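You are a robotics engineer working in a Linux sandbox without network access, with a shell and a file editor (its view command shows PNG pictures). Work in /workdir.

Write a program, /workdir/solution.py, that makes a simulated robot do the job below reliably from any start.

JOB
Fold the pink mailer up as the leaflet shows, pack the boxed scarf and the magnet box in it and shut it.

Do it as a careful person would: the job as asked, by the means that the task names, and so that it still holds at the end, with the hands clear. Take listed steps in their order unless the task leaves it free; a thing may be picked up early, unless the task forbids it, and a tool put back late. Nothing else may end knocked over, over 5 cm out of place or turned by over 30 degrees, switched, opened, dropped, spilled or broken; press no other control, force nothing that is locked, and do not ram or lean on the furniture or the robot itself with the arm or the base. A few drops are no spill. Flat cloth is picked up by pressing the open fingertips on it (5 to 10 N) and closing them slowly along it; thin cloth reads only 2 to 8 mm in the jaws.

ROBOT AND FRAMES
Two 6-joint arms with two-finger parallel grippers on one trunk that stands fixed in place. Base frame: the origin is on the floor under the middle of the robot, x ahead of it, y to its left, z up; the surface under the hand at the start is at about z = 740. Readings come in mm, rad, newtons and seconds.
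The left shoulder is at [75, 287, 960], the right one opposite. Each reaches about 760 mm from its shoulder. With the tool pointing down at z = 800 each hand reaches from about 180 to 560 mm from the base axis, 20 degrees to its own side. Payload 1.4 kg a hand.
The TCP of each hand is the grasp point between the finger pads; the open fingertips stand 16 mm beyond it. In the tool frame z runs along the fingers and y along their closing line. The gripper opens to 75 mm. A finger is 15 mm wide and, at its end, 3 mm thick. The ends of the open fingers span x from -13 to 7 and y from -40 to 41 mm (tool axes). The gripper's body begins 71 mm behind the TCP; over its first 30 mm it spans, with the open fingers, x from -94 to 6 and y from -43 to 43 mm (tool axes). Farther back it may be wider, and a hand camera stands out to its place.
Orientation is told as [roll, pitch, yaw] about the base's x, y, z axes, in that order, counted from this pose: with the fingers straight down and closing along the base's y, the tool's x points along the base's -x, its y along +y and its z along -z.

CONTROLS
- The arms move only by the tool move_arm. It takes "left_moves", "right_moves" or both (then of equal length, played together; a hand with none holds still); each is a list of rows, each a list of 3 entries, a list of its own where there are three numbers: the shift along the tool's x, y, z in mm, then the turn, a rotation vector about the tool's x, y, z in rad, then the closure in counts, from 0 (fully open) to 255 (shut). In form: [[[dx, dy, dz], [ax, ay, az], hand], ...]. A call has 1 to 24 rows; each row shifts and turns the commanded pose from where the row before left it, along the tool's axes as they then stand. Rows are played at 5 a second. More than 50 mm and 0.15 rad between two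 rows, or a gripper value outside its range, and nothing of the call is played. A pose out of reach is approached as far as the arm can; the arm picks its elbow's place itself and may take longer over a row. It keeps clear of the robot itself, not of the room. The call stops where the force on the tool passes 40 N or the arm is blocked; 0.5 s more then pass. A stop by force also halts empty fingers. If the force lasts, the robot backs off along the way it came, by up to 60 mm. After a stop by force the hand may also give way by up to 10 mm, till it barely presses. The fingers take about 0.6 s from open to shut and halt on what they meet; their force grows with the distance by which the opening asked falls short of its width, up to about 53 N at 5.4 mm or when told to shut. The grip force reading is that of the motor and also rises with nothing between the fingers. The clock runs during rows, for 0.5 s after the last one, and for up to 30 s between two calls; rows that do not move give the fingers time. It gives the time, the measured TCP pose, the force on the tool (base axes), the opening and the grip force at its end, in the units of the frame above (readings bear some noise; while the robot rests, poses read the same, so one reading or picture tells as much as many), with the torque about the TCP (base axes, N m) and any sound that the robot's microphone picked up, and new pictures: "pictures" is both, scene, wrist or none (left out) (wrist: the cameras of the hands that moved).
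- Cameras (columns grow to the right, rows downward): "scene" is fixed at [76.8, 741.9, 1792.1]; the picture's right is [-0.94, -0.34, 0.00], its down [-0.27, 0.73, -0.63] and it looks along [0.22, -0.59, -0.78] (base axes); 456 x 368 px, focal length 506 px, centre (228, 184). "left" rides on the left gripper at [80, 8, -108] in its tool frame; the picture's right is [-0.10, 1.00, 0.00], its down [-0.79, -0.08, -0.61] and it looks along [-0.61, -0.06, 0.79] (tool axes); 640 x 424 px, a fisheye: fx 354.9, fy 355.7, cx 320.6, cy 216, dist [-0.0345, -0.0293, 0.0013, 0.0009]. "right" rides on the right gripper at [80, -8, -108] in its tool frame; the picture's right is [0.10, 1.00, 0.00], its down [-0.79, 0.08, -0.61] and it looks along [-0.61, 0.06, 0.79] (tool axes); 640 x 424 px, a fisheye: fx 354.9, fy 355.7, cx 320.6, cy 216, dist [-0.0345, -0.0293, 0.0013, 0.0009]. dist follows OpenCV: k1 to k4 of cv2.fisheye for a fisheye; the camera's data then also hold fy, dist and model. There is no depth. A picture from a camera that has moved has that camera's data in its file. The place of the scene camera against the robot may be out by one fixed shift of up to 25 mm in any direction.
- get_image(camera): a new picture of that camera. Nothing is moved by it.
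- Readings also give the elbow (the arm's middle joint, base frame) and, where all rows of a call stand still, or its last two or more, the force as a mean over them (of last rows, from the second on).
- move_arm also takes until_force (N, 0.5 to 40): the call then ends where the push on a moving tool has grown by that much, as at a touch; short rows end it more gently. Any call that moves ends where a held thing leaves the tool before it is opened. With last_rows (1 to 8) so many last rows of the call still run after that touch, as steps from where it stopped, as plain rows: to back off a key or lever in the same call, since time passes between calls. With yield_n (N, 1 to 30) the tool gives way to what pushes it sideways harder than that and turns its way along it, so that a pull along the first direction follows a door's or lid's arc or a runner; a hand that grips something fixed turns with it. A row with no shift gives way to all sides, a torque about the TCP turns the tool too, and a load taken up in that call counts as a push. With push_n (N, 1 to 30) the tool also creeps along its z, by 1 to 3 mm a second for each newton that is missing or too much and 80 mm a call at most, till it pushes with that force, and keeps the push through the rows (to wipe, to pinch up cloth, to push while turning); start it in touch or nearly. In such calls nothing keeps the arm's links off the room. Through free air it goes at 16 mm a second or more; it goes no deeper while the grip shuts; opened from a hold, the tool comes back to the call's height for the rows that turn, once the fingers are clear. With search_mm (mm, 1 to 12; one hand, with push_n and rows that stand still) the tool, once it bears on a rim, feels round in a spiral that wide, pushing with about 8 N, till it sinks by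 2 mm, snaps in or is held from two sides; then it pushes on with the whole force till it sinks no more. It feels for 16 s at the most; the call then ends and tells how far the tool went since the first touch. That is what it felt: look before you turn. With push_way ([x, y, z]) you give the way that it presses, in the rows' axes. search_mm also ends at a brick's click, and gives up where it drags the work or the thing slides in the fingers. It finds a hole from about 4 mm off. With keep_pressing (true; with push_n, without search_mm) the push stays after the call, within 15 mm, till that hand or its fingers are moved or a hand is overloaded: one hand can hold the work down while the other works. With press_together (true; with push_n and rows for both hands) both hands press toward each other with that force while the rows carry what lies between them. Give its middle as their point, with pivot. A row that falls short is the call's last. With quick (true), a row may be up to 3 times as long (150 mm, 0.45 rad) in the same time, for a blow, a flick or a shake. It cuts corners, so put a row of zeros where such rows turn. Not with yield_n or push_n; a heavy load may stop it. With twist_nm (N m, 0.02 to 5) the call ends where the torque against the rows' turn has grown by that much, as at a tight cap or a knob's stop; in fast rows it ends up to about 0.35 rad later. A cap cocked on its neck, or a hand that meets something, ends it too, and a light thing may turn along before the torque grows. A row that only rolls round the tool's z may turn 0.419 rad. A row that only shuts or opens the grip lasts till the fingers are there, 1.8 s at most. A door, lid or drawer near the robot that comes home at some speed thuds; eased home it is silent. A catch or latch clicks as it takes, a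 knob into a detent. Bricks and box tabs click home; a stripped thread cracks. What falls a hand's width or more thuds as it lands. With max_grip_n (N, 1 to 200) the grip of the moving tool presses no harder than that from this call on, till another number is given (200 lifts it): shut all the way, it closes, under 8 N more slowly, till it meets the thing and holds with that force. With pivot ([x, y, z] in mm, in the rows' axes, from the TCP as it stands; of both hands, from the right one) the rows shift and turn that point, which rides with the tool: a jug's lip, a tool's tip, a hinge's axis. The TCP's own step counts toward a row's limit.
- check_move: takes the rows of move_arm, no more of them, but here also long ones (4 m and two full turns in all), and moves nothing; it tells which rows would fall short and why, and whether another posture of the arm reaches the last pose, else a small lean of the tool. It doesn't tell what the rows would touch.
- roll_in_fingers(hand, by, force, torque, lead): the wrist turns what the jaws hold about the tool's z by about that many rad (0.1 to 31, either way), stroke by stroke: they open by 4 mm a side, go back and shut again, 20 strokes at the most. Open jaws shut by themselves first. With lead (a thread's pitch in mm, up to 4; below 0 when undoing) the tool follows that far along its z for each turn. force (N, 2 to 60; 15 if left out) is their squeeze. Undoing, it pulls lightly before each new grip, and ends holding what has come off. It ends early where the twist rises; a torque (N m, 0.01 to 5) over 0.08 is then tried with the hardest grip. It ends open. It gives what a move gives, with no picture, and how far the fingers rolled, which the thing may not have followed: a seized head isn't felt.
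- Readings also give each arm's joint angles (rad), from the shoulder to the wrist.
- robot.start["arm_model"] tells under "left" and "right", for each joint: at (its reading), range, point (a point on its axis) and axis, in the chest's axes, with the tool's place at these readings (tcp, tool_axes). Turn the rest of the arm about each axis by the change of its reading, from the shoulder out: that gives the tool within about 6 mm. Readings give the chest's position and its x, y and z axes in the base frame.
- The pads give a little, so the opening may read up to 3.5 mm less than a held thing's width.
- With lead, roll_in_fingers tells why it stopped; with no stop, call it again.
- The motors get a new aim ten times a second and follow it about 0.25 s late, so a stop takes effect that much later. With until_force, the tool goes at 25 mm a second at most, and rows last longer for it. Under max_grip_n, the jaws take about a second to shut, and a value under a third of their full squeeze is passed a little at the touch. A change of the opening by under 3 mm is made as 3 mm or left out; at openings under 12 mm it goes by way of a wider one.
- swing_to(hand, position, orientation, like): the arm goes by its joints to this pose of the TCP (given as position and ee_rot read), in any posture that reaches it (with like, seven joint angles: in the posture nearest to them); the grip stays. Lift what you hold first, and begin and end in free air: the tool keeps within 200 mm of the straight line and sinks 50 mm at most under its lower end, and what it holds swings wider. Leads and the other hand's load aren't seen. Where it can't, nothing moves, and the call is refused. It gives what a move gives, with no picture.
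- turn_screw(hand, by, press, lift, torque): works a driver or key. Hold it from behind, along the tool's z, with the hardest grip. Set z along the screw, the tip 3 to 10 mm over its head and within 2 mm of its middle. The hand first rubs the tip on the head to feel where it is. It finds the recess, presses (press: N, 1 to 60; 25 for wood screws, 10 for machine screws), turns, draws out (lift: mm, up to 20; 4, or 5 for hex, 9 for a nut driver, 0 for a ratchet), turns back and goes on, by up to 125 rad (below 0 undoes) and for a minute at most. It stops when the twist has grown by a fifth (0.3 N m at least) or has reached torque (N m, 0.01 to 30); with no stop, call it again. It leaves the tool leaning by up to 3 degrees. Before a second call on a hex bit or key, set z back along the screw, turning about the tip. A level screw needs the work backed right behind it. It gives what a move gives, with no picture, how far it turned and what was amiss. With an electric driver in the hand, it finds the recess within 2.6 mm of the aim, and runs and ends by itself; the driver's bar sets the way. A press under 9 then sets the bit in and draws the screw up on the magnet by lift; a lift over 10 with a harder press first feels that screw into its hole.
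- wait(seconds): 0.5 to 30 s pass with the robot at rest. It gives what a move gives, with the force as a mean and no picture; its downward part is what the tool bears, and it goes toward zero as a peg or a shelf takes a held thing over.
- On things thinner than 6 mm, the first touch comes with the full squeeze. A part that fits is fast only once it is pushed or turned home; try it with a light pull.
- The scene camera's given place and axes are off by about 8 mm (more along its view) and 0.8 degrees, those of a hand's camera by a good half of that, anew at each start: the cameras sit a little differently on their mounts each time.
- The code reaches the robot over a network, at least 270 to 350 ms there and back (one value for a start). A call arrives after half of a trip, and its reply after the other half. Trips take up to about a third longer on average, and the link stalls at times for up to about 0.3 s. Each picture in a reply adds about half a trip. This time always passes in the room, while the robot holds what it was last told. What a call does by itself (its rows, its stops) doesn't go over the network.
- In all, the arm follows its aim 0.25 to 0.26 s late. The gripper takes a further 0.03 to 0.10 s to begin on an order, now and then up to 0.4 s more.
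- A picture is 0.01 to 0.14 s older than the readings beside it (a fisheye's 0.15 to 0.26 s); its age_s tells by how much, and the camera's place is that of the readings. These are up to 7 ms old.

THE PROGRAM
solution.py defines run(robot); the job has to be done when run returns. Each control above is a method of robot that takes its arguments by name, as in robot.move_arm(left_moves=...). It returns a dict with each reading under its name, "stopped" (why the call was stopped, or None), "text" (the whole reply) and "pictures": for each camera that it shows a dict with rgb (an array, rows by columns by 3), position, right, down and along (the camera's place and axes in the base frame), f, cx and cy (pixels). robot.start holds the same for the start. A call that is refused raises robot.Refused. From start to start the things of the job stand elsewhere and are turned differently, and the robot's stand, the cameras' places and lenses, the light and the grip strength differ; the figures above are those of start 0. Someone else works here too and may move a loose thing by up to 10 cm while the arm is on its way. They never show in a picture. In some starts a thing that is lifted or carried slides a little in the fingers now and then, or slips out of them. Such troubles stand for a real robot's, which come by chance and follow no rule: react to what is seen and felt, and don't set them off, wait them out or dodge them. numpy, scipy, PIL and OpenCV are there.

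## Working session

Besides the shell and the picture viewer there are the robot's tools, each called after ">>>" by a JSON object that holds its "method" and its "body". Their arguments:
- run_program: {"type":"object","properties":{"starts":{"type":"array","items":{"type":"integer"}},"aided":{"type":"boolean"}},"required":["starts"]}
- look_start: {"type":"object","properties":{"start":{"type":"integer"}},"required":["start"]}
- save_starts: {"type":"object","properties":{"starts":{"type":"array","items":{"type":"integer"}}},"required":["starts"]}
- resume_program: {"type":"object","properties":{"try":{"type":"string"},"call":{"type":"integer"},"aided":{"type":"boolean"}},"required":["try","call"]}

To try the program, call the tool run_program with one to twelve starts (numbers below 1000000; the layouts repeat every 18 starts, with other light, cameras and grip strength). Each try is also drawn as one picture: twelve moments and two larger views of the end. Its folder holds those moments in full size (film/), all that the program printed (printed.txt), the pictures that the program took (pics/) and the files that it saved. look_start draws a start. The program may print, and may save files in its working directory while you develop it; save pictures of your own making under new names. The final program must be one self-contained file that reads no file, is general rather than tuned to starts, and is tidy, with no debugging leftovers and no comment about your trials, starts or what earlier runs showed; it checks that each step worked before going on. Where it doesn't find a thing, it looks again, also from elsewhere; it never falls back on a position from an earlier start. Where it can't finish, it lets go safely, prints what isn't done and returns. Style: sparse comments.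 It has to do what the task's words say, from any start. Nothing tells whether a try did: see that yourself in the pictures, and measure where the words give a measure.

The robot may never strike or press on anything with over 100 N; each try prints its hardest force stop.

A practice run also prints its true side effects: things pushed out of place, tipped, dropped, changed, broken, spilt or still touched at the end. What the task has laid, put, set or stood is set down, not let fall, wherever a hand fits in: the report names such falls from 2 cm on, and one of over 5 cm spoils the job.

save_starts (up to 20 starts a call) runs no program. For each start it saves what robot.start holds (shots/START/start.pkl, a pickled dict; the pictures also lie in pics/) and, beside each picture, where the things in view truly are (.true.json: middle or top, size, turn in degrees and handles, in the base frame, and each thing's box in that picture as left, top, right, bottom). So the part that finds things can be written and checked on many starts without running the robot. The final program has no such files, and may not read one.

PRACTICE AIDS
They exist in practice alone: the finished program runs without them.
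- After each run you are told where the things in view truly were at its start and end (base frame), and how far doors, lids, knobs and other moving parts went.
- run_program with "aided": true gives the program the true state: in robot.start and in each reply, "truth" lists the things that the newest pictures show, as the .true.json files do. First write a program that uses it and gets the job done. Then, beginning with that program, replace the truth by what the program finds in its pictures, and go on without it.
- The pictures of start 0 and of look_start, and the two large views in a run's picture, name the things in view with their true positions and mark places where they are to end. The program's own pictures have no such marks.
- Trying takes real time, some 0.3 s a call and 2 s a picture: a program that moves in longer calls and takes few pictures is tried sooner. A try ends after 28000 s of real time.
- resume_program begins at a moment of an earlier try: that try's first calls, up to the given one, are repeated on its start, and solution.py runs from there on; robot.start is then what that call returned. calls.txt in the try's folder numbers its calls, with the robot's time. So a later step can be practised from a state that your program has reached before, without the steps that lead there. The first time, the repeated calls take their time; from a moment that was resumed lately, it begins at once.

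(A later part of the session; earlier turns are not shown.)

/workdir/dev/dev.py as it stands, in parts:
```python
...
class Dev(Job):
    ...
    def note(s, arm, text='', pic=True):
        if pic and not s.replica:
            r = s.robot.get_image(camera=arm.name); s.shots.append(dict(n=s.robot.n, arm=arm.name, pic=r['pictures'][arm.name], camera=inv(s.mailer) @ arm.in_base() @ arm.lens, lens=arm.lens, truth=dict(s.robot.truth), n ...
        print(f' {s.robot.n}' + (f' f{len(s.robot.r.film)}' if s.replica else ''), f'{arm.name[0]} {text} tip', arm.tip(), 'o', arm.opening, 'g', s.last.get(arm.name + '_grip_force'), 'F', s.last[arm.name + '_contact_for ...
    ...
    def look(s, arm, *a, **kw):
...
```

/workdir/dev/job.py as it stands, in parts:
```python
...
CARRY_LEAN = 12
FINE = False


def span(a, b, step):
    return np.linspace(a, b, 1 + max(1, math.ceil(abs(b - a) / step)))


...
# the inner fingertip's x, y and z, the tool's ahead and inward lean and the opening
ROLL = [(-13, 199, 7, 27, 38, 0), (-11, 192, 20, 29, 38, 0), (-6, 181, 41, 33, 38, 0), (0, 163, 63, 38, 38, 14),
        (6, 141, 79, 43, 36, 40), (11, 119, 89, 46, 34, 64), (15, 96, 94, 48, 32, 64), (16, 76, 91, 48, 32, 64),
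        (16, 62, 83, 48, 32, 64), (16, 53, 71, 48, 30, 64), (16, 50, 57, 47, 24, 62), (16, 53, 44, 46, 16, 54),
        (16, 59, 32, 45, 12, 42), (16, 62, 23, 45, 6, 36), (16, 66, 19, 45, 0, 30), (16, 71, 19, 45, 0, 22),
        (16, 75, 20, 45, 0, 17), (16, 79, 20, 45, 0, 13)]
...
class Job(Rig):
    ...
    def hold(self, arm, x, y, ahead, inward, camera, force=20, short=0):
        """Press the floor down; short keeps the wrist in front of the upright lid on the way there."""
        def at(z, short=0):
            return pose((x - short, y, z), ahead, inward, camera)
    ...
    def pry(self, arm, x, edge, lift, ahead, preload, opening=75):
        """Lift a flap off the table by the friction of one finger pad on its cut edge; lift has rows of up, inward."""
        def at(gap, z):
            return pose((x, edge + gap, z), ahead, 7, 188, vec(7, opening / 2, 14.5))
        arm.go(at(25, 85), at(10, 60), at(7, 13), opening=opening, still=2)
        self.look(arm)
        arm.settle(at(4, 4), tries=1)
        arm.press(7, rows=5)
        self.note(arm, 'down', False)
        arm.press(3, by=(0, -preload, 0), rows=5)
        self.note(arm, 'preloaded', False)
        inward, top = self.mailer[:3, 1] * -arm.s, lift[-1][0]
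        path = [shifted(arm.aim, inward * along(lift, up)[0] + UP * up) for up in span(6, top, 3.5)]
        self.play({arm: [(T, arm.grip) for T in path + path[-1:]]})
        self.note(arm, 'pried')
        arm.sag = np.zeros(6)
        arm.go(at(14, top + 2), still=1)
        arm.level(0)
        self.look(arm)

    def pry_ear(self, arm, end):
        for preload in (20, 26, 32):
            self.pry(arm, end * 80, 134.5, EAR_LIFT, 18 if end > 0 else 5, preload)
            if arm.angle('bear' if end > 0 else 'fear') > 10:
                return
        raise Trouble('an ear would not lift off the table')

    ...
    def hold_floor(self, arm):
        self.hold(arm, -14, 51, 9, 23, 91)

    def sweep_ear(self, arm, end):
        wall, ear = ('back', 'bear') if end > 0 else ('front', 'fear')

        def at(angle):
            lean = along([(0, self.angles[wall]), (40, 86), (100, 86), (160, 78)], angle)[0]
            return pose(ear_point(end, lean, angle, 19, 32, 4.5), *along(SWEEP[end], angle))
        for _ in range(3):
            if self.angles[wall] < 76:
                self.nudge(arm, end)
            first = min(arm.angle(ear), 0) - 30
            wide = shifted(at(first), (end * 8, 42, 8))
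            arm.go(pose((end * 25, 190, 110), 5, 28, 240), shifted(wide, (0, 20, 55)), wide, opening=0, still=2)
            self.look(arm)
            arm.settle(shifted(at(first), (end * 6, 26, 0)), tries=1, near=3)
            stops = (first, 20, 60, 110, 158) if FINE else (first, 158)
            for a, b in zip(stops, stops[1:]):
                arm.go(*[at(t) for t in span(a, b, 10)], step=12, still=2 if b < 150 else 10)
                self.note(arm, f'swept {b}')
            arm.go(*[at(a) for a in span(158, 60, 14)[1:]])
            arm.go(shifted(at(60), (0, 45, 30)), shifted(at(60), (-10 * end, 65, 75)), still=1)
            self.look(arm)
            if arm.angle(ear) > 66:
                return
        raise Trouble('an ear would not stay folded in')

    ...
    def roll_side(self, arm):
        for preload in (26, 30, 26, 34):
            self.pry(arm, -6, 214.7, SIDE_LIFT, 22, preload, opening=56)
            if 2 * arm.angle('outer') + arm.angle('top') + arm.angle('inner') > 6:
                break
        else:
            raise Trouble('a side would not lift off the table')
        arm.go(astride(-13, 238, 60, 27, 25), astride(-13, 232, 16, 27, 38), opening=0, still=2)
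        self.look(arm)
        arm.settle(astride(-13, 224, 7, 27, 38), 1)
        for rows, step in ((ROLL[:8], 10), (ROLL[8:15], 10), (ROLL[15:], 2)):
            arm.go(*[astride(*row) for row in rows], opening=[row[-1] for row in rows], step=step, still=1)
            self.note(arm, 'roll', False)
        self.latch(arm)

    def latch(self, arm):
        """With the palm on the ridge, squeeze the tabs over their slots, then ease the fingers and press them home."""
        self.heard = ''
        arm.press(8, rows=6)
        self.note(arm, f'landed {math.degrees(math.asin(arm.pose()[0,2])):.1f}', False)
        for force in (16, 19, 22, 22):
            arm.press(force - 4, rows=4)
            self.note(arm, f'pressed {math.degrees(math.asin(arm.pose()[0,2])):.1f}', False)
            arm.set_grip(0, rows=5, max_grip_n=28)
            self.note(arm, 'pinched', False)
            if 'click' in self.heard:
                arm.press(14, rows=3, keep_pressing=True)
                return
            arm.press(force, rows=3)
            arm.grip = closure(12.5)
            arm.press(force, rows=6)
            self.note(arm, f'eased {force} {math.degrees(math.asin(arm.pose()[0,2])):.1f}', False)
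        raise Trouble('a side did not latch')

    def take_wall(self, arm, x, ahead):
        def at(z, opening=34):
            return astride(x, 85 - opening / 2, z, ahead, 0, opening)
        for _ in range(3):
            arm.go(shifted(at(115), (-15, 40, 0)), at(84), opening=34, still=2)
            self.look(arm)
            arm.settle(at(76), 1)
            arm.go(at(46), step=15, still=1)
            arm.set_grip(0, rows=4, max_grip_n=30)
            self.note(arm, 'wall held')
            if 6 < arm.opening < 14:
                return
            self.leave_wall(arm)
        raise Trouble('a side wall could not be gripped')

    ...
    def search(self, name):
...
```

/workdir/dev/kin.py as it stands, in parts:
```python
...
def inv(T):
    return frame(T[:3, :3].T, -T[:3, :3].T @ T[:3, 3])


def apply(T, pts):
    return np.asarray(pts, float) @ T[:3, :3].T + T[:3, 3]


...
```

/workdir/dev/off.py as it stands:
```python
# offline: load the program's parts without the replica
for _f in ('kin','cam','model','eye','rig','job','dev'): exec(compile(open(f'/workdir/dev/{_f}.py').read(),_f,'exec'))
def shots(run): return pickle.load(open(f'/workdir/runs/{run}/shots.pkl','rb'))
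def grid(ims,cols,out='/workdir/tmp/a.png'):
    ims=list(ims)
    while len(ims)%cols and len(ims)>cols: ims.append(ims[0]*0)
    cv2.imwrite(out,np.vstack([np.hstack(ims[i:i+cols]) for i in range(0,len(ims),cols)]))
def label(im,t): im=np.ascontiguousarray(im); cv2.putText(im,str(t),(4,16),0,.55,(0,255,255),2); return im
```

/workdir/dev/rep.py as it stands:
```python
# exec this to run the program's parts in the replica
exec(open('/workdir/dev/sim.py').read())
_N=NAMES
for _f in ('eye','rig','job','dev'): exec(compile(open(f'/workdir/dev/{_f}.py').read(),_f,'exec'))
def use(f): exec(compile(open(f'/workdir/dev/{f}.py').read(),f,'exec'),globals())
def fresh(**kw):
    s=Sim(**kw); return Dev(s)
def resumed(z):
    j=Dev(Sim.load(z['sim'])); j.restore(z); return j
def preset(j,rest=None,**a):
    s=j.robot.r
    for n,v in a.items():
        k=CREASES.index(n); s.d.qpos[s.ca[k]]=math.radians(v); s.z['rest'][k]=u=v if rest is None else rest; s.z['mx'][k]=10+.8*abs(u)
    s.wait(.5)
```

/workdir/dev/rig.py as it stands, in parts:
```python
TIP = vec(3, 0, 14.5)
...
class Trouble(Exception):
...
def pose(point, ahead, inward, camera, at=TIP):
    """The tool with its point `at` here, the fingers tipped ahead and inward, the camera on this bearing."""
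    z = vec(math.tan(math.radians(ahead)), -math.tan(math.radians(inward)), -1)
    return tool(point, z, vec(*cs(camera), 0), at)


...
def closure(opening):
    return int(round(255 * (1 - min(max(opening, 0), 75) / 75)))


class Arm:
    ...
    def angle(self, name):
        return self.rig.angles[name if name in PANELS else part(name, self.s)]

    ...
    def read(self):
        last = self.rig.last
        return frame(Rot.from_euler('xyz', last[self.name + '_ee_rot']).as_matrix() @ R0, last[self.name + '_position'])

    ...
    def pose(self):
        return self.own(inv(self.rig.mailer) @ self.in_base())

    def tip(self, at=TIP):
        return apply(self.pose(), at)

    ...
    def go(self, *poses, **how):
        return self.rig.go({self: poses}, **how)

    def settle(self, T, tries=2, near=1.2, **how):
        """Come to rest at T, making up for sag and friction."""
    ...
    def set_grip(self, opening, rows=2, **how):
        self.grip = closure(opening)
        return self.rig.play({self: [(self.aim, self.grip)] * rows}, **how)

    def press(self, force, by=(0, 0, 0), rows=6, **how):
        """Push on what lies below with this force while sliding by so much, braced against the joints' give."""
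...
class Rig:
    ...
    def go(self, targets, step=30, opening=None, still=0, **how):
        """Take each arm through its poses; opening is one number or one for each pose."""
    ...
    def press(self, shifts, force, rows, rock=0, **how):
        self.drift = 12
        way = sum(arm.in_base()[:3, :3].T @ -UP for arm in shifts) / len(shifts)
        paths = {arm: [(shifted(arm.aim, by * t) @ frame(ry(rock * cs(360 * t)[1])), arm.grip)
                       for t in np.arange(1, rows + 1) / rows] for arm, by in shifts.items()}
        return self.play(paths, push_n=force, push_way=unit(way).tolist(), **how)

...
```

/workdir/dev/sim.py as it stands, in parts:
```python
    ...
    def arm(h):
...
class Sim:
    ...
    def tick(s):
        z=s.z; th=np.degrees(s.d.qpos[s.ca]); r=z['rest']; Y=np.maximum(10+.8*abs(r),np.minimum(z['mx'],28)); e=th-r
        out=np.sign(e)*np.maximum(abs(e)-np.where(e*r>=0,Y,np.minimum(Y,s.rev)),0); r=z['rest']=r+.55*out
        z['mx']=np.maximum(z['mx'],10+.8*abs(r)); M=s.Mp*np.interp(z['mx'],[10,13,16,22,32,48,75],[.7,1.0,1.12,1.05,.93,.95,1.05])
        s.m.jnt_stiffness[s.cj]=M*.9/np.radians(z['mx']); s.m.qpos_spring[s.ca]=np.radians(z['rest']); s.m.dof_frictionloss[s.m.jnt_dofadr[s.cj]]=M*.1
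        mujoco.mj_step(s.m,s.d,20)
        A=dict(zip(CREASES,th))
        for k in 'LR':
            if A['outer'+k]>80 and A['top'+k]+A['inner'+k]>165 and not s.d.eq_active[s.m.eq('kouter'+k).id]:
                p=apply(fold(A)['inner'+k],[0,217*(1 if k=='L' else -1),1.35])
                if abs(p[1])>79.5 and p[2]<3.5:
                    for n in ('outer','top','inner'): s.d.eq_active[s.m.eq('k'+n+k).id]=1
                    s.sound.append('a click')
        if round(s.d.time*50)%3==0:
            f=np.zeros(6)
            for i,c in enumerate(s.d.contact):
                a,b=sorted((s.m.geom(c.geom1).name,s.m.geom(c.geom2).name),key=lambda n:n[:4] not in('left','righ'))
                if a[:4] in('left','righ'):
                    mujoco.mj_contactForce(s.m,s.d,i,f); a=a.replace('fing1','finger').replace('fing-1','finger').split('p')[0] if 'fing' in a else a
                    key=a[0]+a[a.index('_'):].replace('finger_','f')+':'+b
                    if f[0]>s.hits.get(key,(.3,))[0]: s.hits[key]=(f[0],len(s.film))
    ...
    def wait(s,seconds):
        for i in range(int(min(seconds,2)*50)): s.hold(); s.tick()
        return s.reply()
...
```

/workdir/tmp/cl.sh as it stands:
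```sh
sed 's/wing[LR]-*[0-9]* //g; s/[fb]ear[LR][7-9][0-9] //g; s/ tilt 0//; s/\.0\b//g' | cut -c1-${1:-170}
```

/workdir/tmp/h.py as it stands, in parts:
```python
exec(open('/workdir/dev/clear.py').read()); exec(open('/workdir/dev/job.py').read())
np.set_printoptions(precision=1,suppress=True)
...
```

```bash
cd /workdir && for d in runs/02[0-5]_*; do grep -E '=== s_(nudge)|roll tip' $d/out.txt 2>/dev/null | grep -A1 -E 's_nudge' | sed 's/wing[LR]-*[0-9]* //g; s/ o [0-9.]* g [0-9.]* F \[[^]]*\]//' | cut -c1-150 | sed "s|^|${d#runs/} |"; done; echo; for d in runs/025_*; do awk '/=== s_side1/{f=1} f&&/roll tip/{print; exit}' $d/out.txt | sed 's/wing[LR]-*[0-9]* //g; s/ o [0-9.]* g [0-9.]* F \[[^]]*\]//' | cut -c1-190; done; sed -n '/=== s_ears1/,/=== s_ears2/p' runs/036_start13/out.txt | sed 's/wing[LR]-*[0-9]* //g' | cut -c1-180
```

```text
020_start0 === s_nudge call 259 t 496 fearR76 fearL83 front90 bearR97 back84 bearL86 tuck15
020_start1 === s_nudge call 216 t 424 fearR85 front90 fearL86 bearR84 back85 bearL98 tuck32
020_start13 === s_nudge call 225 t 428 fearL83 fearR84 bearL74 bearR85 front84 back87 wingR-21
020_start2 === s_nudge call 239 t 456 fearR78 fearL83 front91 bearL82 bearR99 back88 wingR5
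020_start9 === s_nudge call 262 t 493 fearL74 fearR84 front90 bearL84 bearR76 back86 tuck2
025_start1 === s_nudge call 248 t 475 fearR81 front90 fearL89 bearR84 back89 bearL88 wingR-17
025_start1  264 l roll tip [-17.2 101.3  72.1] o 64.4 F [-3.3, 3.6, 1.8] fearR81 front90 fearL90 bearR84 back89 outerL90 topL27 innerL5 bearL90 M [431.0, 14.0] -
025_start10 === s_nudge call 243 t 452 fearR92 fearL83 bearL88 bearR93 front90 back89 wingL-17
025_start10  259 r roll tip [-15.3  99.1  75.1] o 64.2 F [5.0, -2.0, -1.2] innerR7 fearR92 topR33 outerR88 fearL83 bearL88 bearR93 front90 back88 M [439.0, -136.0
025_start13 === s_nudge call 216 t 421 fearL77 fearR85 bearL92 bearR85 front90 back89 wingR-26
025_start13  232 l roll tip [-12.8  99.8  74.7] o 63.6 F [0.3, 1.5, 3.3] innerL5 fearL89 outerL88 topL30 fearR85 bearL92 bearR85 front82 back89 M [443.0, 27.0] -7
025_start16 === s_nudge call 245 t 458 fearR82 front90 fearL92 bearR84 back88 bearL88 wingL-20
025_start16  281 r roll tip [-14.1 100.7  74.4] o 64.3 F [2.2, -1.1, 2.5] fearR89 front86 outerR84 topR37 fearL92 innerR7 bearR89 back86 bearL88 M [412.0, -78.0] 
025_start7 === s_nudge call 237 t 460 fearL90 fearR89 bearR86 front90 bearL87 back89 wingL-16
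025_start7  253 r roll tip [-15.5 100.5  74.4] o 64.4 F [3.5, -3.0, -0.6] fearL90 innerR7 topR35 outerR85 fearR89 bearR89 front90 bearL87 back88 M [433.0, -134.0
025_start9 === s_nudge call 196 t 391 fearL78 fearR94 front90 bearL78 bearR83 back89 wingR-21
025_start9  212 l roll tip [-13.9 103.6  73.7] o 64.3 F [1.8, 1.5, 1.2] fearL89 fearR94 outerL87 topL24 front84 innerL5 bearL89 bearR83 back82 M [431.0, 77.0] -3

 291 r roll tip [-11.8 103.3  75.7] o 64.3 F [-5.7, -3.3, 2.4] fearR89 front89 outerR85 topR33 innerR6 fearL90 bearR89 back89 outerL90 topL80 innerL100 bearL90 M [438.0, 18.0] -3 tilt 0
 288 l roll tip [-10.8  99.5  77.8] o 63.7 F [-3.3, 4.0, 3.2] innerR99 fearR90 topR81 outerR90 outerL84 topL36 fearL89 innerL7 bearL89 bearR90 front90 back89 M [447.0, -138.0] -2 tilt 0
 308 l roll tip [-13.   98.6  78.3] o 64.5 F [-3.9, 4.2, 2.5] fearR90 front88 outerR90 topR81 fearL91 innerR99 outerL83 bearR90 back88 topL34 innerL7 bearL89 M [420.0, -89.0] 4 tilt 0
 280 l roll tip [ -9.2 100.2  78.3] o 64.0 F [-5.5, 4.4, 3.4] fearL88 innerR99 topR81 outerR90 fearR90 topL50 innerL9 outerL74 bearR90 front89 bearL88 back88 M [441.0, -141.0] -3 tilt 0
=== s_ears1 call 194 t 350 fearL-23 fearR83 bearL-15 bearR87 front77 back73 wingR-20
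 199 r look 120/146 tip [-13.   45.3  23.8] moved [0.2 1.1 0.9] fearL-23 fearR83 bearL-15 bearR87 front77 back73 M [405.0, 13.0] 2 tilt 0
 205 l look 88/119 tip [-97.5 135.8  26.9] moved [-4.4 -1.4  3.1] fearL-23 fearR83 bearL-15 bearR87 front77 back73 M [405.0, 13.0] 2 tilt 0
 210 l swept 158 tip [-32.8  63.7  18.7] o 0.0 g 41.7 F [1.3, 1.4, 1.8] fearL133 fearR83 bearL-15 bearR87 front82 back73 M [406.0, 13.0] 2 tilt 0
 213 l look 134/160 tip [-16.4 172.4  85.2] moved [-3.3 -2.3 -6. ] fearL74 fearR83 bearL-15 bearR87 front82 back73 M [406.0, 13.0] 2 tilt 0
 217 l nudged tip [ 49.4 116.5 116.5] o 0.0 g 41.3 F [6.9, 0.7, -0.4] fearL74 fearR83 bearL-15 bearR87 front82 back92 M [406.0, 14.0] 2 tilt 0
 220 l look 106/167 tip [  3.7 191.3 118.7] moved [ 1.3 -1.1  3.5] fearL74 fearR83 bearL-15 bearR87 front82 back89 M [407.0, 14.0] 2 tilt 0
 222 l look 64/84 tip [ 96.  150.3  33.1] moved [5.2 3.3 7.4] fearL74 fearR83 bearL-15 bearR87 front82 back89 M [407.0, 14.0] 2 tilt 0
 227 l swept 158 tip [38.2 62.  20.6] o 0.0 g 41.3 F [-3.3, 3.5, 3.6] fearL74 fearR83 bearL138 bearR87 front82 back77 M [407.0, 14.0] 2 tilt 0
 230 l look 137/172 tip [ 17.  169.8  89.2] moved [-5.5 -5.1 -5. ] fearL74 fearR83 bearL78 bearR87 front82 back77 M [407.0, 14.0] 2 tilt 0
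=== s_ears2 call 232 t 435 fearL74 fearR83 bearL78 bearR87 front82 back77 wingR-20
```

```bash
cd /workdir && ls runs/025_start9; grep -A6 '^ROLL' runs/025_start9/solution.py 2>/dev/null; for d in runs/03[0-5]_*; do echo $d; grep -E 'roll tip' $d/out.txt | head -3| sed 's/wing[LR]-*[0-9]* //g; s/ o [0-9.]* g [0-9.]* F \[[^]]*\]//' | cut -c1-190; done; ls -t tmp | head -30
```

```text
calls.txt
film
film.png
out.txt
pics
printed.txt
shots.pkl
solution.py
states.pkl
ROLL = [(-13, 199, 7, 27, 38, 0), (-13, 192, 20, 27, 38, 0), (-13, 181, 41, 27, 38, 0), (-13, 163, 63, 27, 38, 14),
        (-13, 141, 79, 27, 36, 40), (-13, 119, 89, 27, 34, 64), (-13, 96, 94, 27, 32, 64), (-13, 76, 91, 27, 32, 64),
        (-13, 62, 83, 27, 32, 64), (-13, 53, 71, 27, 30, 64), (-13, 50, 57, 27, 24, 62), (-13, 53, 44, 27, 16, 54),
        (-13, 60, 32, 27, 12, 42), (-9, 62, 21, 30, 6, 36), (-6, 65, 13, 31, 0, 30)]
PINCH = [(-6, 70, 15, 31, 0, 22), (-6, 75, 18, 31, 0, 14), (-6, 80, 22, 31, 0, 8)]
ITEMS = {'boxed scarf': (120, 54, 18), 'magnet box': (72, 46, 16)}

runs/030_start10
 288 l roll tip [-10.2 100.4  76.9] innerR99 fearR90 topR81 outerR90 outerL90 topL24 fearL90 innerL5 bearL90 bearR90 front90 back89 M [448.0, -138.0] -2 tilt 0
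 290 l roll tip [-1.9 70.5 16.5] innerR99 fearR90 topR81 outerR90 outerL90 topL99 fearL90 innerL59 bearL90 bearR90 front90 back89 M [448.0, -138.0] -2 tilt 0
runs/031_start9
 212 l roll tip [ 23.3 105.3  74.5] fearL89 fearR94 outerL85 topL27 front84 innerL4 bearL88 bearR83 back82 M [431.0, 77.0] -3 tilt 0
 214 l roll tip [31.6 70.7 33.1] fearL89 fearR94 outerL89 topL80 front84 innerL83 bearL89 bearR83 back83 M [431.0, 78.0] -3 tilt 0
runs/032_start9
 212 l roll tip [  8.3 104.   74.4] fearL87 fearR94 outerL79 topL44 front84 innerL7 bearL87 bearR83 back82 M [430.0, 77.0] -3 tilt 0
 214 l roll tip [14.4 70.9 27. ] fearL89 fearR94 outerL89 topL84 front84 innerL82 bearL89 bearR83 back83 M [431.0, 78.0] -3 tilt 0
runs/033_start9
 211 l roll tip [-13.1 103.4  73.8] fearL89 fearR94 outerL88 topL22 front84 innerL5 bearL89 bearR83 back82 M [431.0, 77.0] -4 tilt 0
 213 l roll tip [-7.4 70.4 15.2] fearL89 fearR94 outerL89 topL84 front84 innerL82 bearL89 bearR83 back83 M [431.0, 77.0] -4 tilt 0
runs/034_start9
 212 l roll tip [ 23.7 105.1  75.1] fearL87 fearR94 outerL76 topL48 front84 innerL6 bearL86 bearR83 back82 M [432.0, 77.0] -4 tilt 0
 214 l roll tip [31.3 70.9 28.3] fearL90 fearR94 outerL90 topL83 front84 innerL83 bearL89 bearR83 back83 M [432.0, 77.0] -4 tilt 0
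runs/035_start9
 211 l roll tip [ 16.7 104.5  74.8] fearL88 fearR94 outerL82 topL37 front84 innerL5 bearL88 bearR83 back82 M [431.0, 77.0] -4 tilt 0
 212 l roll tip [23.7 71.5 27.4] fearL90 fearR94 outerL90 topL82 front84 innerL85 bearL90 bearR83 back83 M [431.0, 77.0] -3 tilt 0
 213 l roll tip [23.9 72.8 28.2] fearL89 fearR93 outerL89 topL72 front84 innerL101 bearL89 bearR83 back83 M [432.0, 79.0] -3 tilt 0
h.py
d.txt
film_d.pkl
st_d_s_shut.pkl
st_d_s_in.pkl
st_d_s_tuck.pkl
st_d_s_crease.pkl
st_d_s_wings.pkl
st_d_s_centre.pkl
st_d_s_pack.pkl
st_d_s_seat.pkl
st_d_s_side2.pkl
st_d_s_side1.pkl
st_d_s_nudge.pkl
st_d_s_ears2.pkl
st_d_s_ears1.pkl
st_d_s_fover.pkl
st_d_s_front.pkl
st_d_s_square.pkl
st_d_s_back.pkl
st_d_s_survey.pkl
c.txt
film_c.pkl
st_c_s_shut.pkl
st_c_s_in.pkl
st_c_s_tuck.pkl
st_c_s_crease.pkl
st_c_s_wings.pkl
st_c_s_centre.pkl
st_c_s_pack.pkl
```

```bash
cd /workdir && cat > tmp/d1.py <<'E'
exec(open('dev/off.py').read())
import collections
D=collections.defaultdict(list); cnt=0
for run in sorted(glob.glob('runs/025_*')+glob.glob('runs/036_*')):
    Z=[z for z in shots(run[5:]) if 'by' in z]; prev=None
    for k,z in enumerate(Z):
        cnt+=1
        if prev is not None:
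            s=z['arm'][0].upper(); o='R' if s=='L' else 'L'
            ch={ (n[:-1]+('' if n[-1]==s else '*') if n[-1] in 'LR' else n):(prev['truth'].get(n,0),v) for n,v in z['truth'].items() if abs(v-prev['truth'].get(n,0))>5}
            d=inv(prev['mailer'])@z['mailer']; key=('/'.join(prev['by'][-2:]),'/'.join(z['by'][-2:]))
            D[key].append((np.hypot(*d[:2,3]),abs(math.degrees(math.asin(d[1,0]))),ch,z['fit']['hits'].sum(),z['fit']['shown'].sum()))
        prev=z
print(cnt)
for key,L in D.items():
    names=collections.defaultdict(list)
    for l in L:
        for n,(a,b) in l[2].items(): names[n].append(round(b))
    print(key[0].split('/')[-1],'->',key[1],len(L),f'mv {max(l[0] for l in L):.0f} {max(l[1] for l in L):.0f} hits {min(l[3] for l in L):.0f}-{max(l[3] for l in L):.0f}',' '.join(f'{n}[{len(v)}:{min(v)}..{max(v)}]' for n,v in names.items()))
E
python tmp/d1.py
```

```text
536
calibrate -> calibrate/calibrate 14 mv 3 1 hits 244-340 
calibrate -> back_wall/hold 8 mv 2 1 hits 224-282 
hold -> pry_ear/pry 14 mv 7 1 hits 130-226 
pry -> pry_ear/pry 28 mv 9 2 hits 132-226 bear[14:14..21] fear[14:14..22]
pry -> back_wall/take_ear 14 mv 2 2 hits 214-238 
take_ear -> back_wall/let_go 14 mv 89 11 hits 135-297 back[14:88..94] bear[14:-10..-6] wing[11:-26..-13] front[3:9..10] bear*[3:-31..-5]
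let_go -> square/push_blank 8 mv 5 1 hits 85-144 bear*[6:-16..-13] bear[2:-16..-15]
push_blank -> square/push_blank 66 mv 85 13 hits 56-362 
push_blank -> front_wall/hold 8 mv 6 1 hits 70-166 back[7:80..82] front[2:1..1]
hold -> pry_ear/pry 14 mv 6 1 hits 88-195 
pry -> front_wall/take_ear 14 mv 4 0 hits 130-193 
take_ear -> front_wall/let_go 14 mv 66 12 hits 115-222 fear[2:20..25] front[14:29..47]
let_go -> s_fover/front_over 14 mv 4 1 hits 134-210 
front_over -> front_over/let_go 14 mv 45 24 hits 120-214 fear*[14:-25..-22] fear[14:-13..-7] front[14:88..90] back[3:69..72]
let_go -> hold_floor/hold 14 mv 5 2 hits 58-202 
hold -> s_ears1/sweep_ear 14 mv 4 1 hits 76-140 
sweep_ear -> s_ears1/sweep_ear 38 mv 9 4 hits 79-164 fear[14:80..94] front[13:76..84] bear[14:16..90] back[7:73..78]
calibrate -> square/push_blank 6 mv 3 1 hits 258-284 
push_blank -> back_wall/hold 6 mv 4 1 hits 167-226 
sweep_ear -> hold_floor/hold 13 mv 3 0 hits 90-156 
hold -> s_ears2/sweep_ear 12 mv 4 0 hits 85-112 
sweep_ear -> s_ears2/sweep_ear 30 mv 9 3 hits 102-192 fear[13:74..94] back[11:67..77] bear[13:78..99] front[5:74..82]
sweep_ear -> sweep_ear/nudge 9 mv 4 1 hits 106-188 back[9:88..89]
nudge -> s_ears2/sweep_ear 10 mv 3 0 hits 64-108 
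sweep_ear -> s_nudge/nudge 13 mv 8 4 hits 195-327 front[13:90..91]
nudge -> s_nudge/nudge 12 mv 2 1 hits 98-260 back[12:88..90]
nudge -> roll_side/pry 12 mv 4 0 hits 60-118 
pry -> roll_side/pry 41 mv 9 1 hits 52-118 outer[6:15..17] top[17:9..14]
pry -> s_side1/roll_side 12 mv 4 1 hits 78-194 outer[6:0..2]
roll_side -> roll_side/pry 7 mv 7 1 hits 48-119 outer*[7:90..90] top*[7:80..91] inner*[7:90..100] fear*[2:90..90] bear*[1:90..90] fear[4:67..82]
pry -> s_side2/roll_side 5 mv 3 1 hits 94-144 
roll_side -> body/s_seat 1 mv 9 2 hits 34-34 fear*[1:90..90] outer*[1:90..90] top*[1:80..80] inner*[1:99..99] bear*[1:90..90] lid[1:-37..-37]
s_seat -> pack/place 1 mv 8 1 hits 11-11 lid[1:-17..-17]
place -> pack/place 7 mv 129 6 hits 1-40 
let_go -> front_wall/hold 6 mv 6 1 hits 120-192 bear[6:-16..-14] back[5:81..83] front[1:1..1]
hold -> sweep_ear/nudge 1 mv 1 0 hits 339-339 fear[1:-2..-2] front[1:90..90]
sweep_ear -> sweep_ear/nudge 4 mv 3 0 hits 184-282 back[4:88..89] wing[1:-3..-3]
nudge -> s_ears1/sweep_ear 4 mv 1 1 hits 64-96 
```

```bash
cd /workdir && grep -h 'swept 158' runs/036_*/out.txt | python -c "
import sys,re
R=[]
for l in sys.stdin:
    a=l.split()[1].upper(); t=[float(x) for x in re.search(r'tip \[([^]]*)\]',l)[1].split()]; e='f' if t[0]<0 else 'b'
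    th=int(re.search(e+'ear'+a+r'(-?\d+)',l)[1]); w=int(re.search(('front' if e=='f' else 'back')+r'(\d+)',l)[1]); R.append((e,th,t,w,a,re.search(r'F \[[^]]*\]',l)[0]))
for r in sorted(R): print(r)
"; grep -n 'def fuse' -A3 dev/rig.py | head -3; sed -n 120,207p dev/sim.py | cut -c1-220 | grep -n -E 'def |get_image|pictures' 
```

```text
('b', 10, [36.2, 58.1, 22.3], 74, 'L', 'F [-3.3, 3.4, 4.4]')
('b', 138, [38.2, 62.0, 20.6], 77, 'L', 'F [-3.3, 3.5, 3.6]')
('b', 139, [36.9, 61.9, 22.5], 74, 'R', 'F [-3.8, -2.4, 3.9]')
('b', 140, [34.4, 58.4, 21.6], 77, 'L', 'F [-3.1, 2.3, 3.4]')
('b', 142, [35.9, 56.4, 25.1], 74, 'R', 'F [-3.6, -1.3, 3.6]')
('b', 143, [35.3, 57.5, 20.7], 76, 'R', 'F [-4.4, -2.2, 3.0]')
('b', 146, [34.5, 58.5, 20.0], 78, 'L', 'F [-3.8, 3.9, 4.0]')
('b', 150, [37.0, 55.6, 23.2], 72, 'R', 'F [-4.2, -1.1, 3.6]')
('b', 152, [39.7, 53.7, 23.1], 73, 'R', 'F [-2.9, -2.4, 4.1]')
('b', 152, [43.2, 57.3, 23.3], 70, 'L', 'F [-4.4, 1.7, 2.4]')
('b', 156, [36.6, 56.3, 22.1], 70, 'R', 'F [-5.1, -0.6, 3.0]')
('b', 157, [39.0, 57.8, 20.8], 75, 'L', 'F [-4.3, 3.3, 3.8]')
('b', 158, [37.7, 56.8, 18.2], 78, 'L', 'F [-2.7, 2.7, 4.5]')
('f', 133, [-32.8, 63.7, 18.7], 82, 'L', 'F [1.3, 1.4, 1.8]')
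('f', 141, [-31.6, 58.7, 15.8], 84, 'L', 'F [-3.2, 1.4, 2.6]')
('f', 143, [-36.9, 63.4, 25.3], 76, 'R', 'F [1.2, -1.0, 0.8]')
('f', 143, [-33.1, 56.8, 19.3], 84, 'L', 'F [-0.9, 1.0, 1.2]')
('f', 145, [-34.7, 56.9, 21.1], 80, 'L', 'F [0.9, 2.2, 2.2]')
('f', 146, [-35.7, 60.0, 24.0], 77, 'R', 'F [0.7, -0.6, 0.9]')
('f', 148, [-34.7, 60.8, 21.2], 78, 'R', 'F [0.2, -1.4, 2.9]')
('f', 150, [-39.7, 59.5, 13.7], 82, 'L', 'F [1.8, 2.0, -1.6]')
('f', 151, [-35.3, 56.3, 20.3], 80, 'R', 'F [-1.8, -3.3, 2.2]')
('f', 152, [-36.4, 56.1, 17.5], 78, 'L', 'F [-2.6, 2.2, 1.7]')
('f', 156, [-36.8, 58.2, 21.8], 78, 'R', 'F [-0.3, -1.0, 2.0]')
('f', 166, [-40.1, 55.6, 19.7], 79, 'R', 'F [5.3, -1.1, -3.8]')
233:    def fuse(self, arm, hand):
234-        """Share what a picture told of the hand's place between the mailer's place and the arm's offsets."""
235-        M, q = self.mailer, arm.q()
1:    def gap(s):
6:    def reply(s,stopped=None,text=''):
7:        r=dict(clock=s.d.time,stopped=stopped,text=text+''.join('\nheard: '+x for x in s.sound),pictures={}); s.sound=[]
14:    def get_image(s,camera): s.wait(.5); return s.reply()
15:    def hold(s):
18:    def wait(s,seconds):
21:    def move_arm(s,left_moves=None,right_moves=None,pictures='none',push_n=None,push_way=(0,0,1),keep_pressing=False,max_grip_n=None,until_force=None):
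54:    def shapes(s):
65:    def draw(s,az,el,qpos=None,size=330,span=420,at=(0,0,70),skip=('slab','leaflet')):
83:    def sheet(s,frames,views=((0,30),(-90,10)),out='/workdir/tmp/a.png',cols=5,**kw):
```

```bash
cd /workdir && python - <<'E'
import re
p='dev/job.py'; s=open(p).read()
s=s.replace("""ROLL = [(-13, 199, 7, 27, 38, 0), (-11, 192, 20, 29, 38, 0), (-6, 181, 41, 33, 38, 0), (0, 163, 63, 38, 38, 14),
        (6, 141, 79, 43, 36, 40), (11, 119, 89, 46, 34, 64), (15, 96, 94, 48, 32, 64), (16, 76, 91, 48, 32, 64),
        (16, 62, 83, 48, 32, 64),""","""ROLL = [(-13, 199, 7, 27, 38, 0), (-13, 192, 20, 27, 38, 0), (-13, 181, 41, 27, 38, 0), (-13, 163, 63, 27, 38, 14),
        (-13, 141, 79, 27, 36, 40), (-13, 119, 89, 27, 34, 64), (-8, 96, 94, 32, 32, 64), (2, 76, 91, 39, 32, 64),
        (12, 62, 83, 45, 32, 64),""")
a=s.index("        arm.go(at(25, 85), at(10, 60), at(7, 13)"); b=s.index("        self.note(arm, 'preloaded'")
s=s[:a]+"""        arm.go(at(25, 85), at(16, 60), at(14, 20), opening=opening, still=2)
        self.look(arm)
        arm.settle(at(8, 10), near=2)
        arm.go(at(7, 3), step=5)
        arm.press(7, rows=5)
        self.note(arm, 'down', False)
        arm.press(3, by=(0, arm.tip()[1] - 2 * arm.tip()[1] + apply(at(0, 0), TIP)[1] - preload, 0), rows=6)
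"""+s[b:]
s=s.replace("arm.tip()[1] - 2 * arm.tip()[1] + apply(at(0, 0), TIP)[1] - preload","apply(at(-preload, 0), TIP)[1] - arm.tip()[1]")
s=s.replace("for preload in (20, 26, 32):","for preload in (15, 21, 27):").replace("for preload in (26, 30, 26, 34):","for preload in (21, 25, 21, 29):")
a=s.index("            stops = (first, 20, 60, 110, 158)"); b=s.index("            arm.go(*[at(a) for a in span(158, 60, 14)[1:]])")
s=s[:a]+"""            arm.go(*[at(t) for t in span(first, 160, 10)], step=12)
            arm.settle(at(160), near=2.5)
            self.last = self.robot.wait(seconds=4)
            self.note(arm, 'swept')
"""+s[b:]
s=s.replace("span(158, 60, 14)","span(160, 60, 14)").replace("if arm.angle(ear) > 66:","if arm.angle(ear) > 82:")
a=s.index("        for force in (16, 19, 22, 22):"); b=s.index("    def take_wall(")
s=s[:a]+"""        for force in (16, 19, 22, 22):
            arm.press(force - 4, rows=4)
            arm.set_grip(0, rows=5, max_grip_n=28)
            self.note(arm, 'pinched', False)
            arm.press(force, rows=3)
            arm.grip = closure(12.5)
            arm.press(force, rows=6)
            self.note(arm, f'eased {force} {math.degrees(math.asin(arm.pose()[0,2])):.1f}', False)
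            if self.heard.count('click') > 1:
                break
        else:
            raise Trouble('a side did not latch')
        arm.grip = closure(12.5)
        for force in (4, 8, 12, 16):
            arm.press(force, rows=3)
        arm.set_grip(0, rows=5, max_grip_n=28)
        arm.press(16, rows=3, keep_pressing=True)
        self.note(arm, 'latched')

"""+s[b:]
s=s.replace("((ROLL[:8], 10), (ROLL[8:15], 10), (ROLL[15:], 2))","((ROLL[:4], 10), (ROLL[4:5], 10), (ROLL[5:8], 10), (ROLL[8:15], 10), (ROLL[15:], 2))").replace("self.note(arm, 'roll', False)","self.note(arm, 'roll', len(rows) < 5 and step > 5)")
s=s.replace("self.hold(arm, -14, 51, 9, 23, 91)","self.hold(arm, -13, 48, 9, 22, 91)").replace("FINE = False\n","")
open(p,'w').write(s)
p='dev/sim.py'; s=open(p).read(); s=s.replace("s.sound.append('a click')","s.sound.append('click, click')"); open(p,'w').write(s)
E
SHOW='===|hits|!|swept|preloaded|down|latched' timeout 560 python dev/var.py x9 s_fover s_seat abcd | sed 's/ o [0-9.]* g [0-9.N]*[a-z]* F \[[^]]*\]//; s/wing[LR]-*[0-9]* //g; s/ tilt 0//' | grep -v -e '! [0-9]* heard' | cut -c1-200
```

```text
a  111 f117 l swept tip [-42.5  57.2  21.5] front80 back76 fearL160 bearL-9 fearR-29 bearR-20 M [ 397. -144.] -1
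a  121 f172 l swept tip [41.5 57.  23.4] front80 back79 fearL92 bearL156 fearR-29 bearR-20 M [ 398. -145.] -1
a === s_ears1 call 126 t 205 front80 back79 fearL92 bearL90 fearR-29 bearR-20
a    hits r_f0:floor=26@94 l_f0:fearL=13@98 l_rail:wingL=3@148 l_f1:bearL=1@153 l_f0:bearL=5@168
a  143 f305 r swept tip [-42.6  57.7  22.7] front80 back80 fearL91 bearL90 fearR159 bearR-21 M [ 397. -145.] -1
a  154 f363 r swept tip [42.6 58.3 23.8] front80 back82 lid2 fearL91 bearL90 fearR91 bearR156 M [ 397. -146.] -1
a === s_ears2 call 159 t 262 front80 back81 lid2 fearL91 bearL90 fearR91 bearR89
a    hits r_f0:floor=23@198 l_f0:floor=24@363 r_f0:fearR=4@298 r_f1:bearR=2@344 r_f0:bearR=6@359
a === s_nudge call 171 t 289 front91 back91 lid2 fearL91 bearL89 fearR91 bearR89
a    hits l_f0:floor=23@418 r_f0:front=7@415 r_f0:wingR=1@465
a  177 f517 r down tip [  1.6 195.1   7. ] front90 back91 lid2 fearL91 bearL89 fearR91 bearR89 M [ 397. -146.] -1
a  178 f523 r preloaded tip [  1.9 187.6   4.2] front90 back91 lid2 fearL91 bearL89 fearR91 bearR89 M [ 397. -146.] -1
a  201 f648 r latched tip [22.  73.6 17.1] front89 back89 lid2 fearL90 bearL88 fearR90 bearR90 outerR88 topR90 innerR90 M [ 402. -138.] 1
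a === s_side1 call 202 t 335 front89 back89 lid2 fearL90 bearL88 fearR90 bearR90 outerR88 topR90 innerR90
a    hits l_f0:floor=31@582 r_f0:table=12@513 r_f0:innerR=23@582 r_f1:innerR=6@643 GAP fing-1_2-fing1_1=37@593 GAP fing-1_2-fing1_2=25@596 GAP fing-1_2-rail=16@602 r_rail:topR=29@622 r_f0:outerR=24@62
a  212 f693 l down tip [  3.3 194.9   7.8] front89 back89 lid2 fearL90 bearL88 outerL-5 fearR90 bearR90 outerR90 topR91 innerR90 M [ 404. -140.] -0 tilt 3
a  213 f699 l preloaded tip [  4.1 187.5   5.5] front89 back89 lid2 fearL90 bearL88 outerL-9 innerL3 fearR90 bearR90 outerR89 topR91 innerR90 M [ 404. -140.] -1 tilt 3
a  236 f825 l latched tip [22.2 82.6 17.5] front89 back89 lid2 fearL90 bearL90 outerL89 topL90 innerL90 fearR90 bearR90 outerR88 topR90 innerR90 M [ 405. -143.] -0
a === s_side2 call 237 t 387 front89 back89 lid2 fearL90 bearL90 outerL89 topL90 innerL90 fearR90 bearR90 outerR88 topR90 innerR90
a    hits l_f0:floor=21@648 r_f0:outerR=33@765 r_rail:topR=29@791 r_f0:innerR=18@702 r_f1:innerR=6@648 r_f2:innerR=20@808 GAP fing-1_2-rail=16@650 r_f2:outerR=8@651 r_f1:outerR=4@752 GAP fing1_2-rail=
a === s_seat call 249 t 406 front88 back83 lid-17 fearL90 bearL90 outerL90 topL90 innerL90 fearR90 bearR90 outerR90 topR90 innerR90
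a    hits l_rail:topL=19@828 r_f0:outerR=30@855 r_rail:topR=24@828 r_f0:innerR=19@864 r_f1:innerR=4@830 r_f2:innerR=5@825 r_f2:outerR=5@832 r_f1:outerR=2@833 l_f0:lid=3@856
b  150 f122 r swept tip [-42.4  56.1  23.1] front74 back79 lid2 fearL-31 bearL-23 fearR156 bearR-12 M [405.  25.] 1
b  161 f183 r swept tip [42.2 56.2 23.4] front76 back79 lid3 fearL-30 bearL-23 fearR90 bearR161 M [405.  25.] 1
b === s_ears1 call 166 t 254 front76 back80 lid3 fearL-30 bearL-23 fearR90 bearR92 wingR-32
b    hits l_f0:floor=27@108 r_f0:fearR=4@108 r_rail:wingR=0@156 r_f1:bearR=1@161 r_f0:bearR=5@176
b  184 f320 l swept tip [-40.8  57.2  23.8] front77 back82 lid3 fearL160 bearL-23 fearR90 bearR92 M [406.  25.] -0
b  196 f382 l swept tip [42.5 55.8 24.2] front76 back81 lid3 fearL92 bearL160 fearR89 bearR92 M [407.  25.] -0
b === s_ears2 call 201 t 314 front77 back81 lid3 fearL92 bearL92 fearR89 bearR92 wingR-32
b    hits l_f0:floor=15@209 r_f0:floor=26@317 l_f0:fearL=4@310 l_w2:wingL=11@317 l_f1:bearL=2@360 l_f0:bearL=5@374
b === s_nudge call 213 t 341 front91 back92 lid2 fearL91 bearL91 fearR89 bearR92 wingR-32
b    hits r_f0:floor=26@438 l_f0:front=6@435 l_f0:wingL=2@486 r_w2:tuck=0@485
b  219 f537 l down tip [  1.5 195.    7.3] front91 back92 lid3 fearL91 bearL91 fearR89 bearR92 M [407.  25.] -0
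b  220 f543 l preloaded tip [  2.  187.6   4.8] front91 back92 lid3 fearL91 bearL91 fearR89 bearR92 M [407.  25.] -0
b    ! 231 stopped in row 5 (left) by force
b === TROUBLE a side did not latch ['roll_side', 'latch'] front84 back89 lid4 fearL90 bearL90 outerL88 topL101 innerL75 fearR87 bearR89 wingR-32
b    hits r_f0:floor=33@602 l_f0:table=11@541 l_f0:innerL=44@612 l_f1:innerL=2@589 r_f2:innerL=19@612 GAP rail-fing1_2=9@642 l_f2:outerL=4@640 l_f0:outerL=25@657 GAP rail-fing-1_2=11@660 l_f2:front=28
c  112 f117 l swept tip [-42.3  57.2  21.7] front79 back79 fearL163 bearL-13 fearR-16 bearR-25 M [404. -95.] 7
c  122 f174 l swept tip [42.2 56.4 24. ] front77 back81 fearL93 bearL156 fearR-16 bearR-25 M [404. -95.] 7
c === s_ears1 call 127 t 208 front77 back81 fearL93 bearL90 fearR-16 bearR-25
c    hits r_f0:floor=26@162 l_f0:fearL=11@100 l_f1:bearL=1@152 l_f0:bearL=4@170
c  145 f312 r swept tip [-43.7  56.3  22.6] front76 back82 fearL93 bearL90 fearR159 bearR-25 M [403. -96.] 7
c  157 f373 r swept tip [44.9 57.5 23. ] front76 back81 fearL93 bearL90 fearR92 bearR161 M [403. -96.] 7
c === s_ears2 call 162 t 267 front77 back81 fearL93 bearL90 fearR92 bearR93
c    hits r_f0:floor=14@200 l_f0:floor=26@372 r_f0:fearR=3@300 GAP w2-cam=37@313 r_f0:bearR=4@343 r_f1:bearR=1@350
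c === s_nudge call 174 t 294 front91 back91 fearL93 bearL90 fearR92 bearR92
c    hits l_f0:floor=24@477 r_f0:front=11@427 r_f0:wingR=1@477
c  180 f528 r down tip [  1.8 194.8   7.1] front91 back91 fearL93 bearL90 fearR92 bearR92 M [403. -96.] 7
c  181 f534 r preloaded tip [  2.4 187.8   4.2] front90 back91 fearL93 bearL90 fearR92 bearR92 M [403. -96.] 7
c  204 f659 r latched tip [20.4 83.4 16.7] front89 back91 fearL92 bearL90 fearR90 bearR90 outerR89 topR90 innerR90 M [403. -96.] 7
c === s_side1 call 205 t 340 front89 back91 fearL92 bearL90 fearR90 bearR90 outerR89 topR90 innerR90
c    hits l_f0:floor=27@535 r_f0:table=11@524 r_f0:innerR=38@625 r_f1:innerR=5@581 GAP fing1_2-fing1_1=40@602 GAP fing-1_2-fing1_2=20@607 GAP fing-1_2-rail=13@610 r_f0:outerR=24@630 r_rail:topR=35@633
c  215 f705 l down tip [  2.6 193.5   7.8] front89 back91 fearL92 bearL90 fearR90 bearR90 outerR90 topR91 innerR90 M [403. -96.] 7 tilt 1
c  216 f711 l preloaded tip [  2.8 188.2   5.3] front89 back91 fearL92 bearL90 fearR90 bearR90 outerR90 topR91 innerR90 M [403. -96.] 7 tilt 1
c  239 f836 l latched tip [20.3 85.7 17.1] front89 back90 fearL90 bearL90 outerL89 topL90 innerL90 fearR90 bearR90 outerR89 topR90 innerR90 M [404. -96.] 7
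c === s_side2 call 240 t 392 front89 back90 fearL90 bearL90 outerL89 topL90 innerL90 fearR90 bearR90 outerR89 topR90 innerR90
c    hits l_f0:floor=13@659 r_f0:outerR=31@769 r_rail:topR=31@805 r_f0:innerR=16@755 r_f1:innerR=4@662 r_f2:innerR=7@778 GAP fing-1_2-rail=17@660 r_f2:outerR=4@735 GAP w2-w2=18@664 GAP fing1_2-rail=22
c === s_seat call 252 t 411 front89 back83 lid-17 fearL90 bearL90 outerL90 topL90 innerL90 fearR90 bearR90 outerR90 topR90 innerR90
c    hits l_rail:topL=25@838 r_f0:outerR=30@864 r_rail:topR=30@839 r_f0:innerR=16@863 r_f1:innerR=4@843 r_f2:innerR=4@839 r_f2:outerR=3@851 GAP w2-w2=32@888 l_f0:lid=3@871
d  114 f121 r swept tip [-42.6  56.7  21.7] front80 back80 fearL-31 bearL-25 fearR166 bearR-13 M [399.  83.] -2
d  125 f182 r swept tip [42.4 56.2 23.5] front80 back80 fearL-31 bearL-25 fearR95 bearR157 M [399.  83.] -2
d === s_ears1 call 130 t 210 front80 back81 fearL-31 bearL-25 fearR95 bearR90 wingR-30
d    hits l_f0:floor=27@189 r_f0:fearR=9@102 r_f1:bearR=1@159 r_f0:bearR=3@176
d  146 f313 l swept tip [-43.   57.5  22.3] front79 back81 fearL165 bearL-25 fearR95 bearR90 M [399.  84.] -2
d  157 f372 l swept tip [42.5 58.4 23.8] front78 back81 fearL95 bearL157 fearR95 bearR89 M [399.  84.] -2
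d === s_ears2 call 162 t 267 front78 back81 fearL94 bearL90 fearR95 bearR89 wingR-30
d    hits l_f0:floor=7@208 r_f0:floor=28@283 l_f0:fearL=9@283 l_f0:bearL=4@345 l_f1:bearL=1@349
d === s_nudge call 174 t 293 front91 back91 fearL94 bearL90 fearR94 bearR89 wingR-30
d    hits r_f0:floor=27@430 l_f0:front=5@424 l_f0:wingL=1@475
d  180 f526 l down tip [  1.5 195.2   7.3] front91 back91 fearL94 bearL90 fearR94 bearR89 M [399.  84.] -3
d  181 f532 l preloaded tip [  1.6 187.8   4.7] front91 back91 fearL94 bearL90 fearR94 bearR89 M [399.  84.] -3
d  204 f657 l latched tip [21.4 85.9 15.1] front90 back91 fearL91 bearL90 outerL89 topL90 innerL90 fearR94 bearR89 M [400.  84.] -3
d === s_side1 call 205 t 339 front90 back91 fearL91 bearL90 outerL89 topL90 innerL90 fearR94 bearR89 wingR-30
d    hits r_f0:floor=26@643 l_f0:table=15@522 l_f0:innerL=28@624 l_f1:innerL=5@623 GAP fing-1_1-fing-1_2=35@601 GAP fing-1_2-fing1_2=19@605 GAP rail-fing1_2=10@609 l_f0:outerL=23@657 l_f2:outerL=4@623
d  215 f703 r down tip [  2.3 194.7   7.9] front90 back91 fearL91 bearL90 outerL90 topL91 innerL90 fearR94 bearR89 M [400.  84.] -3 tilt 1
d  216 f709 r preloaded tip [  2.6 187.1   5.7] front90 back91 fearL91 bearL90 outerL90 topL91 innerL90 fearR94 bearR89 M [400.  84.] -3 tilt 1
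d  239 f835 r latched tip [21.2 85.  15.9] front89 back90 fearL91 bearL90 outerL89 topL90 innerL90 fearR91 bearR90 outerR89 topR90 innerR90 M [401.  85.] -2
d === s_side2 call 240 t 392 front89 back90 fearL91 bearL90 outerL89 topL90 innerL90 fearR91 bearR90 outerR89 topR90 innerR90 wingR-30
d    hits r_f0:floor=22@657 l_f0:outerL=32@775 l_rail:topL=34@774 l_f0:innerL=17@705 l_f1:innerL=4@658 GAP rail-fing1_2=17@658 l_f2:outerL=5@733 GAP rail-fing-1_2=18@663 GAP w2-fing1_2=31@666 r_f0:tab
d === s_seat call 252 t 411 front89 back83 lid-16 fearL90 bearL90 outerL90 topL90 innerL90 fearR91 bearR90 outerR90 topR90 innerR90 wingR-30
d    hits l_f0:outerL=30@863 l_rail:topL=21@868 l_f0:innerL=17@861 l_f1:innerL=3@841 l_f2:innerL=3@870 r_rail:topR=23@836 GAP w2-w2=24@889 l_f2:outerL=2@859 r_f1:tuck=1@857 r_f0:lid=3@867
```

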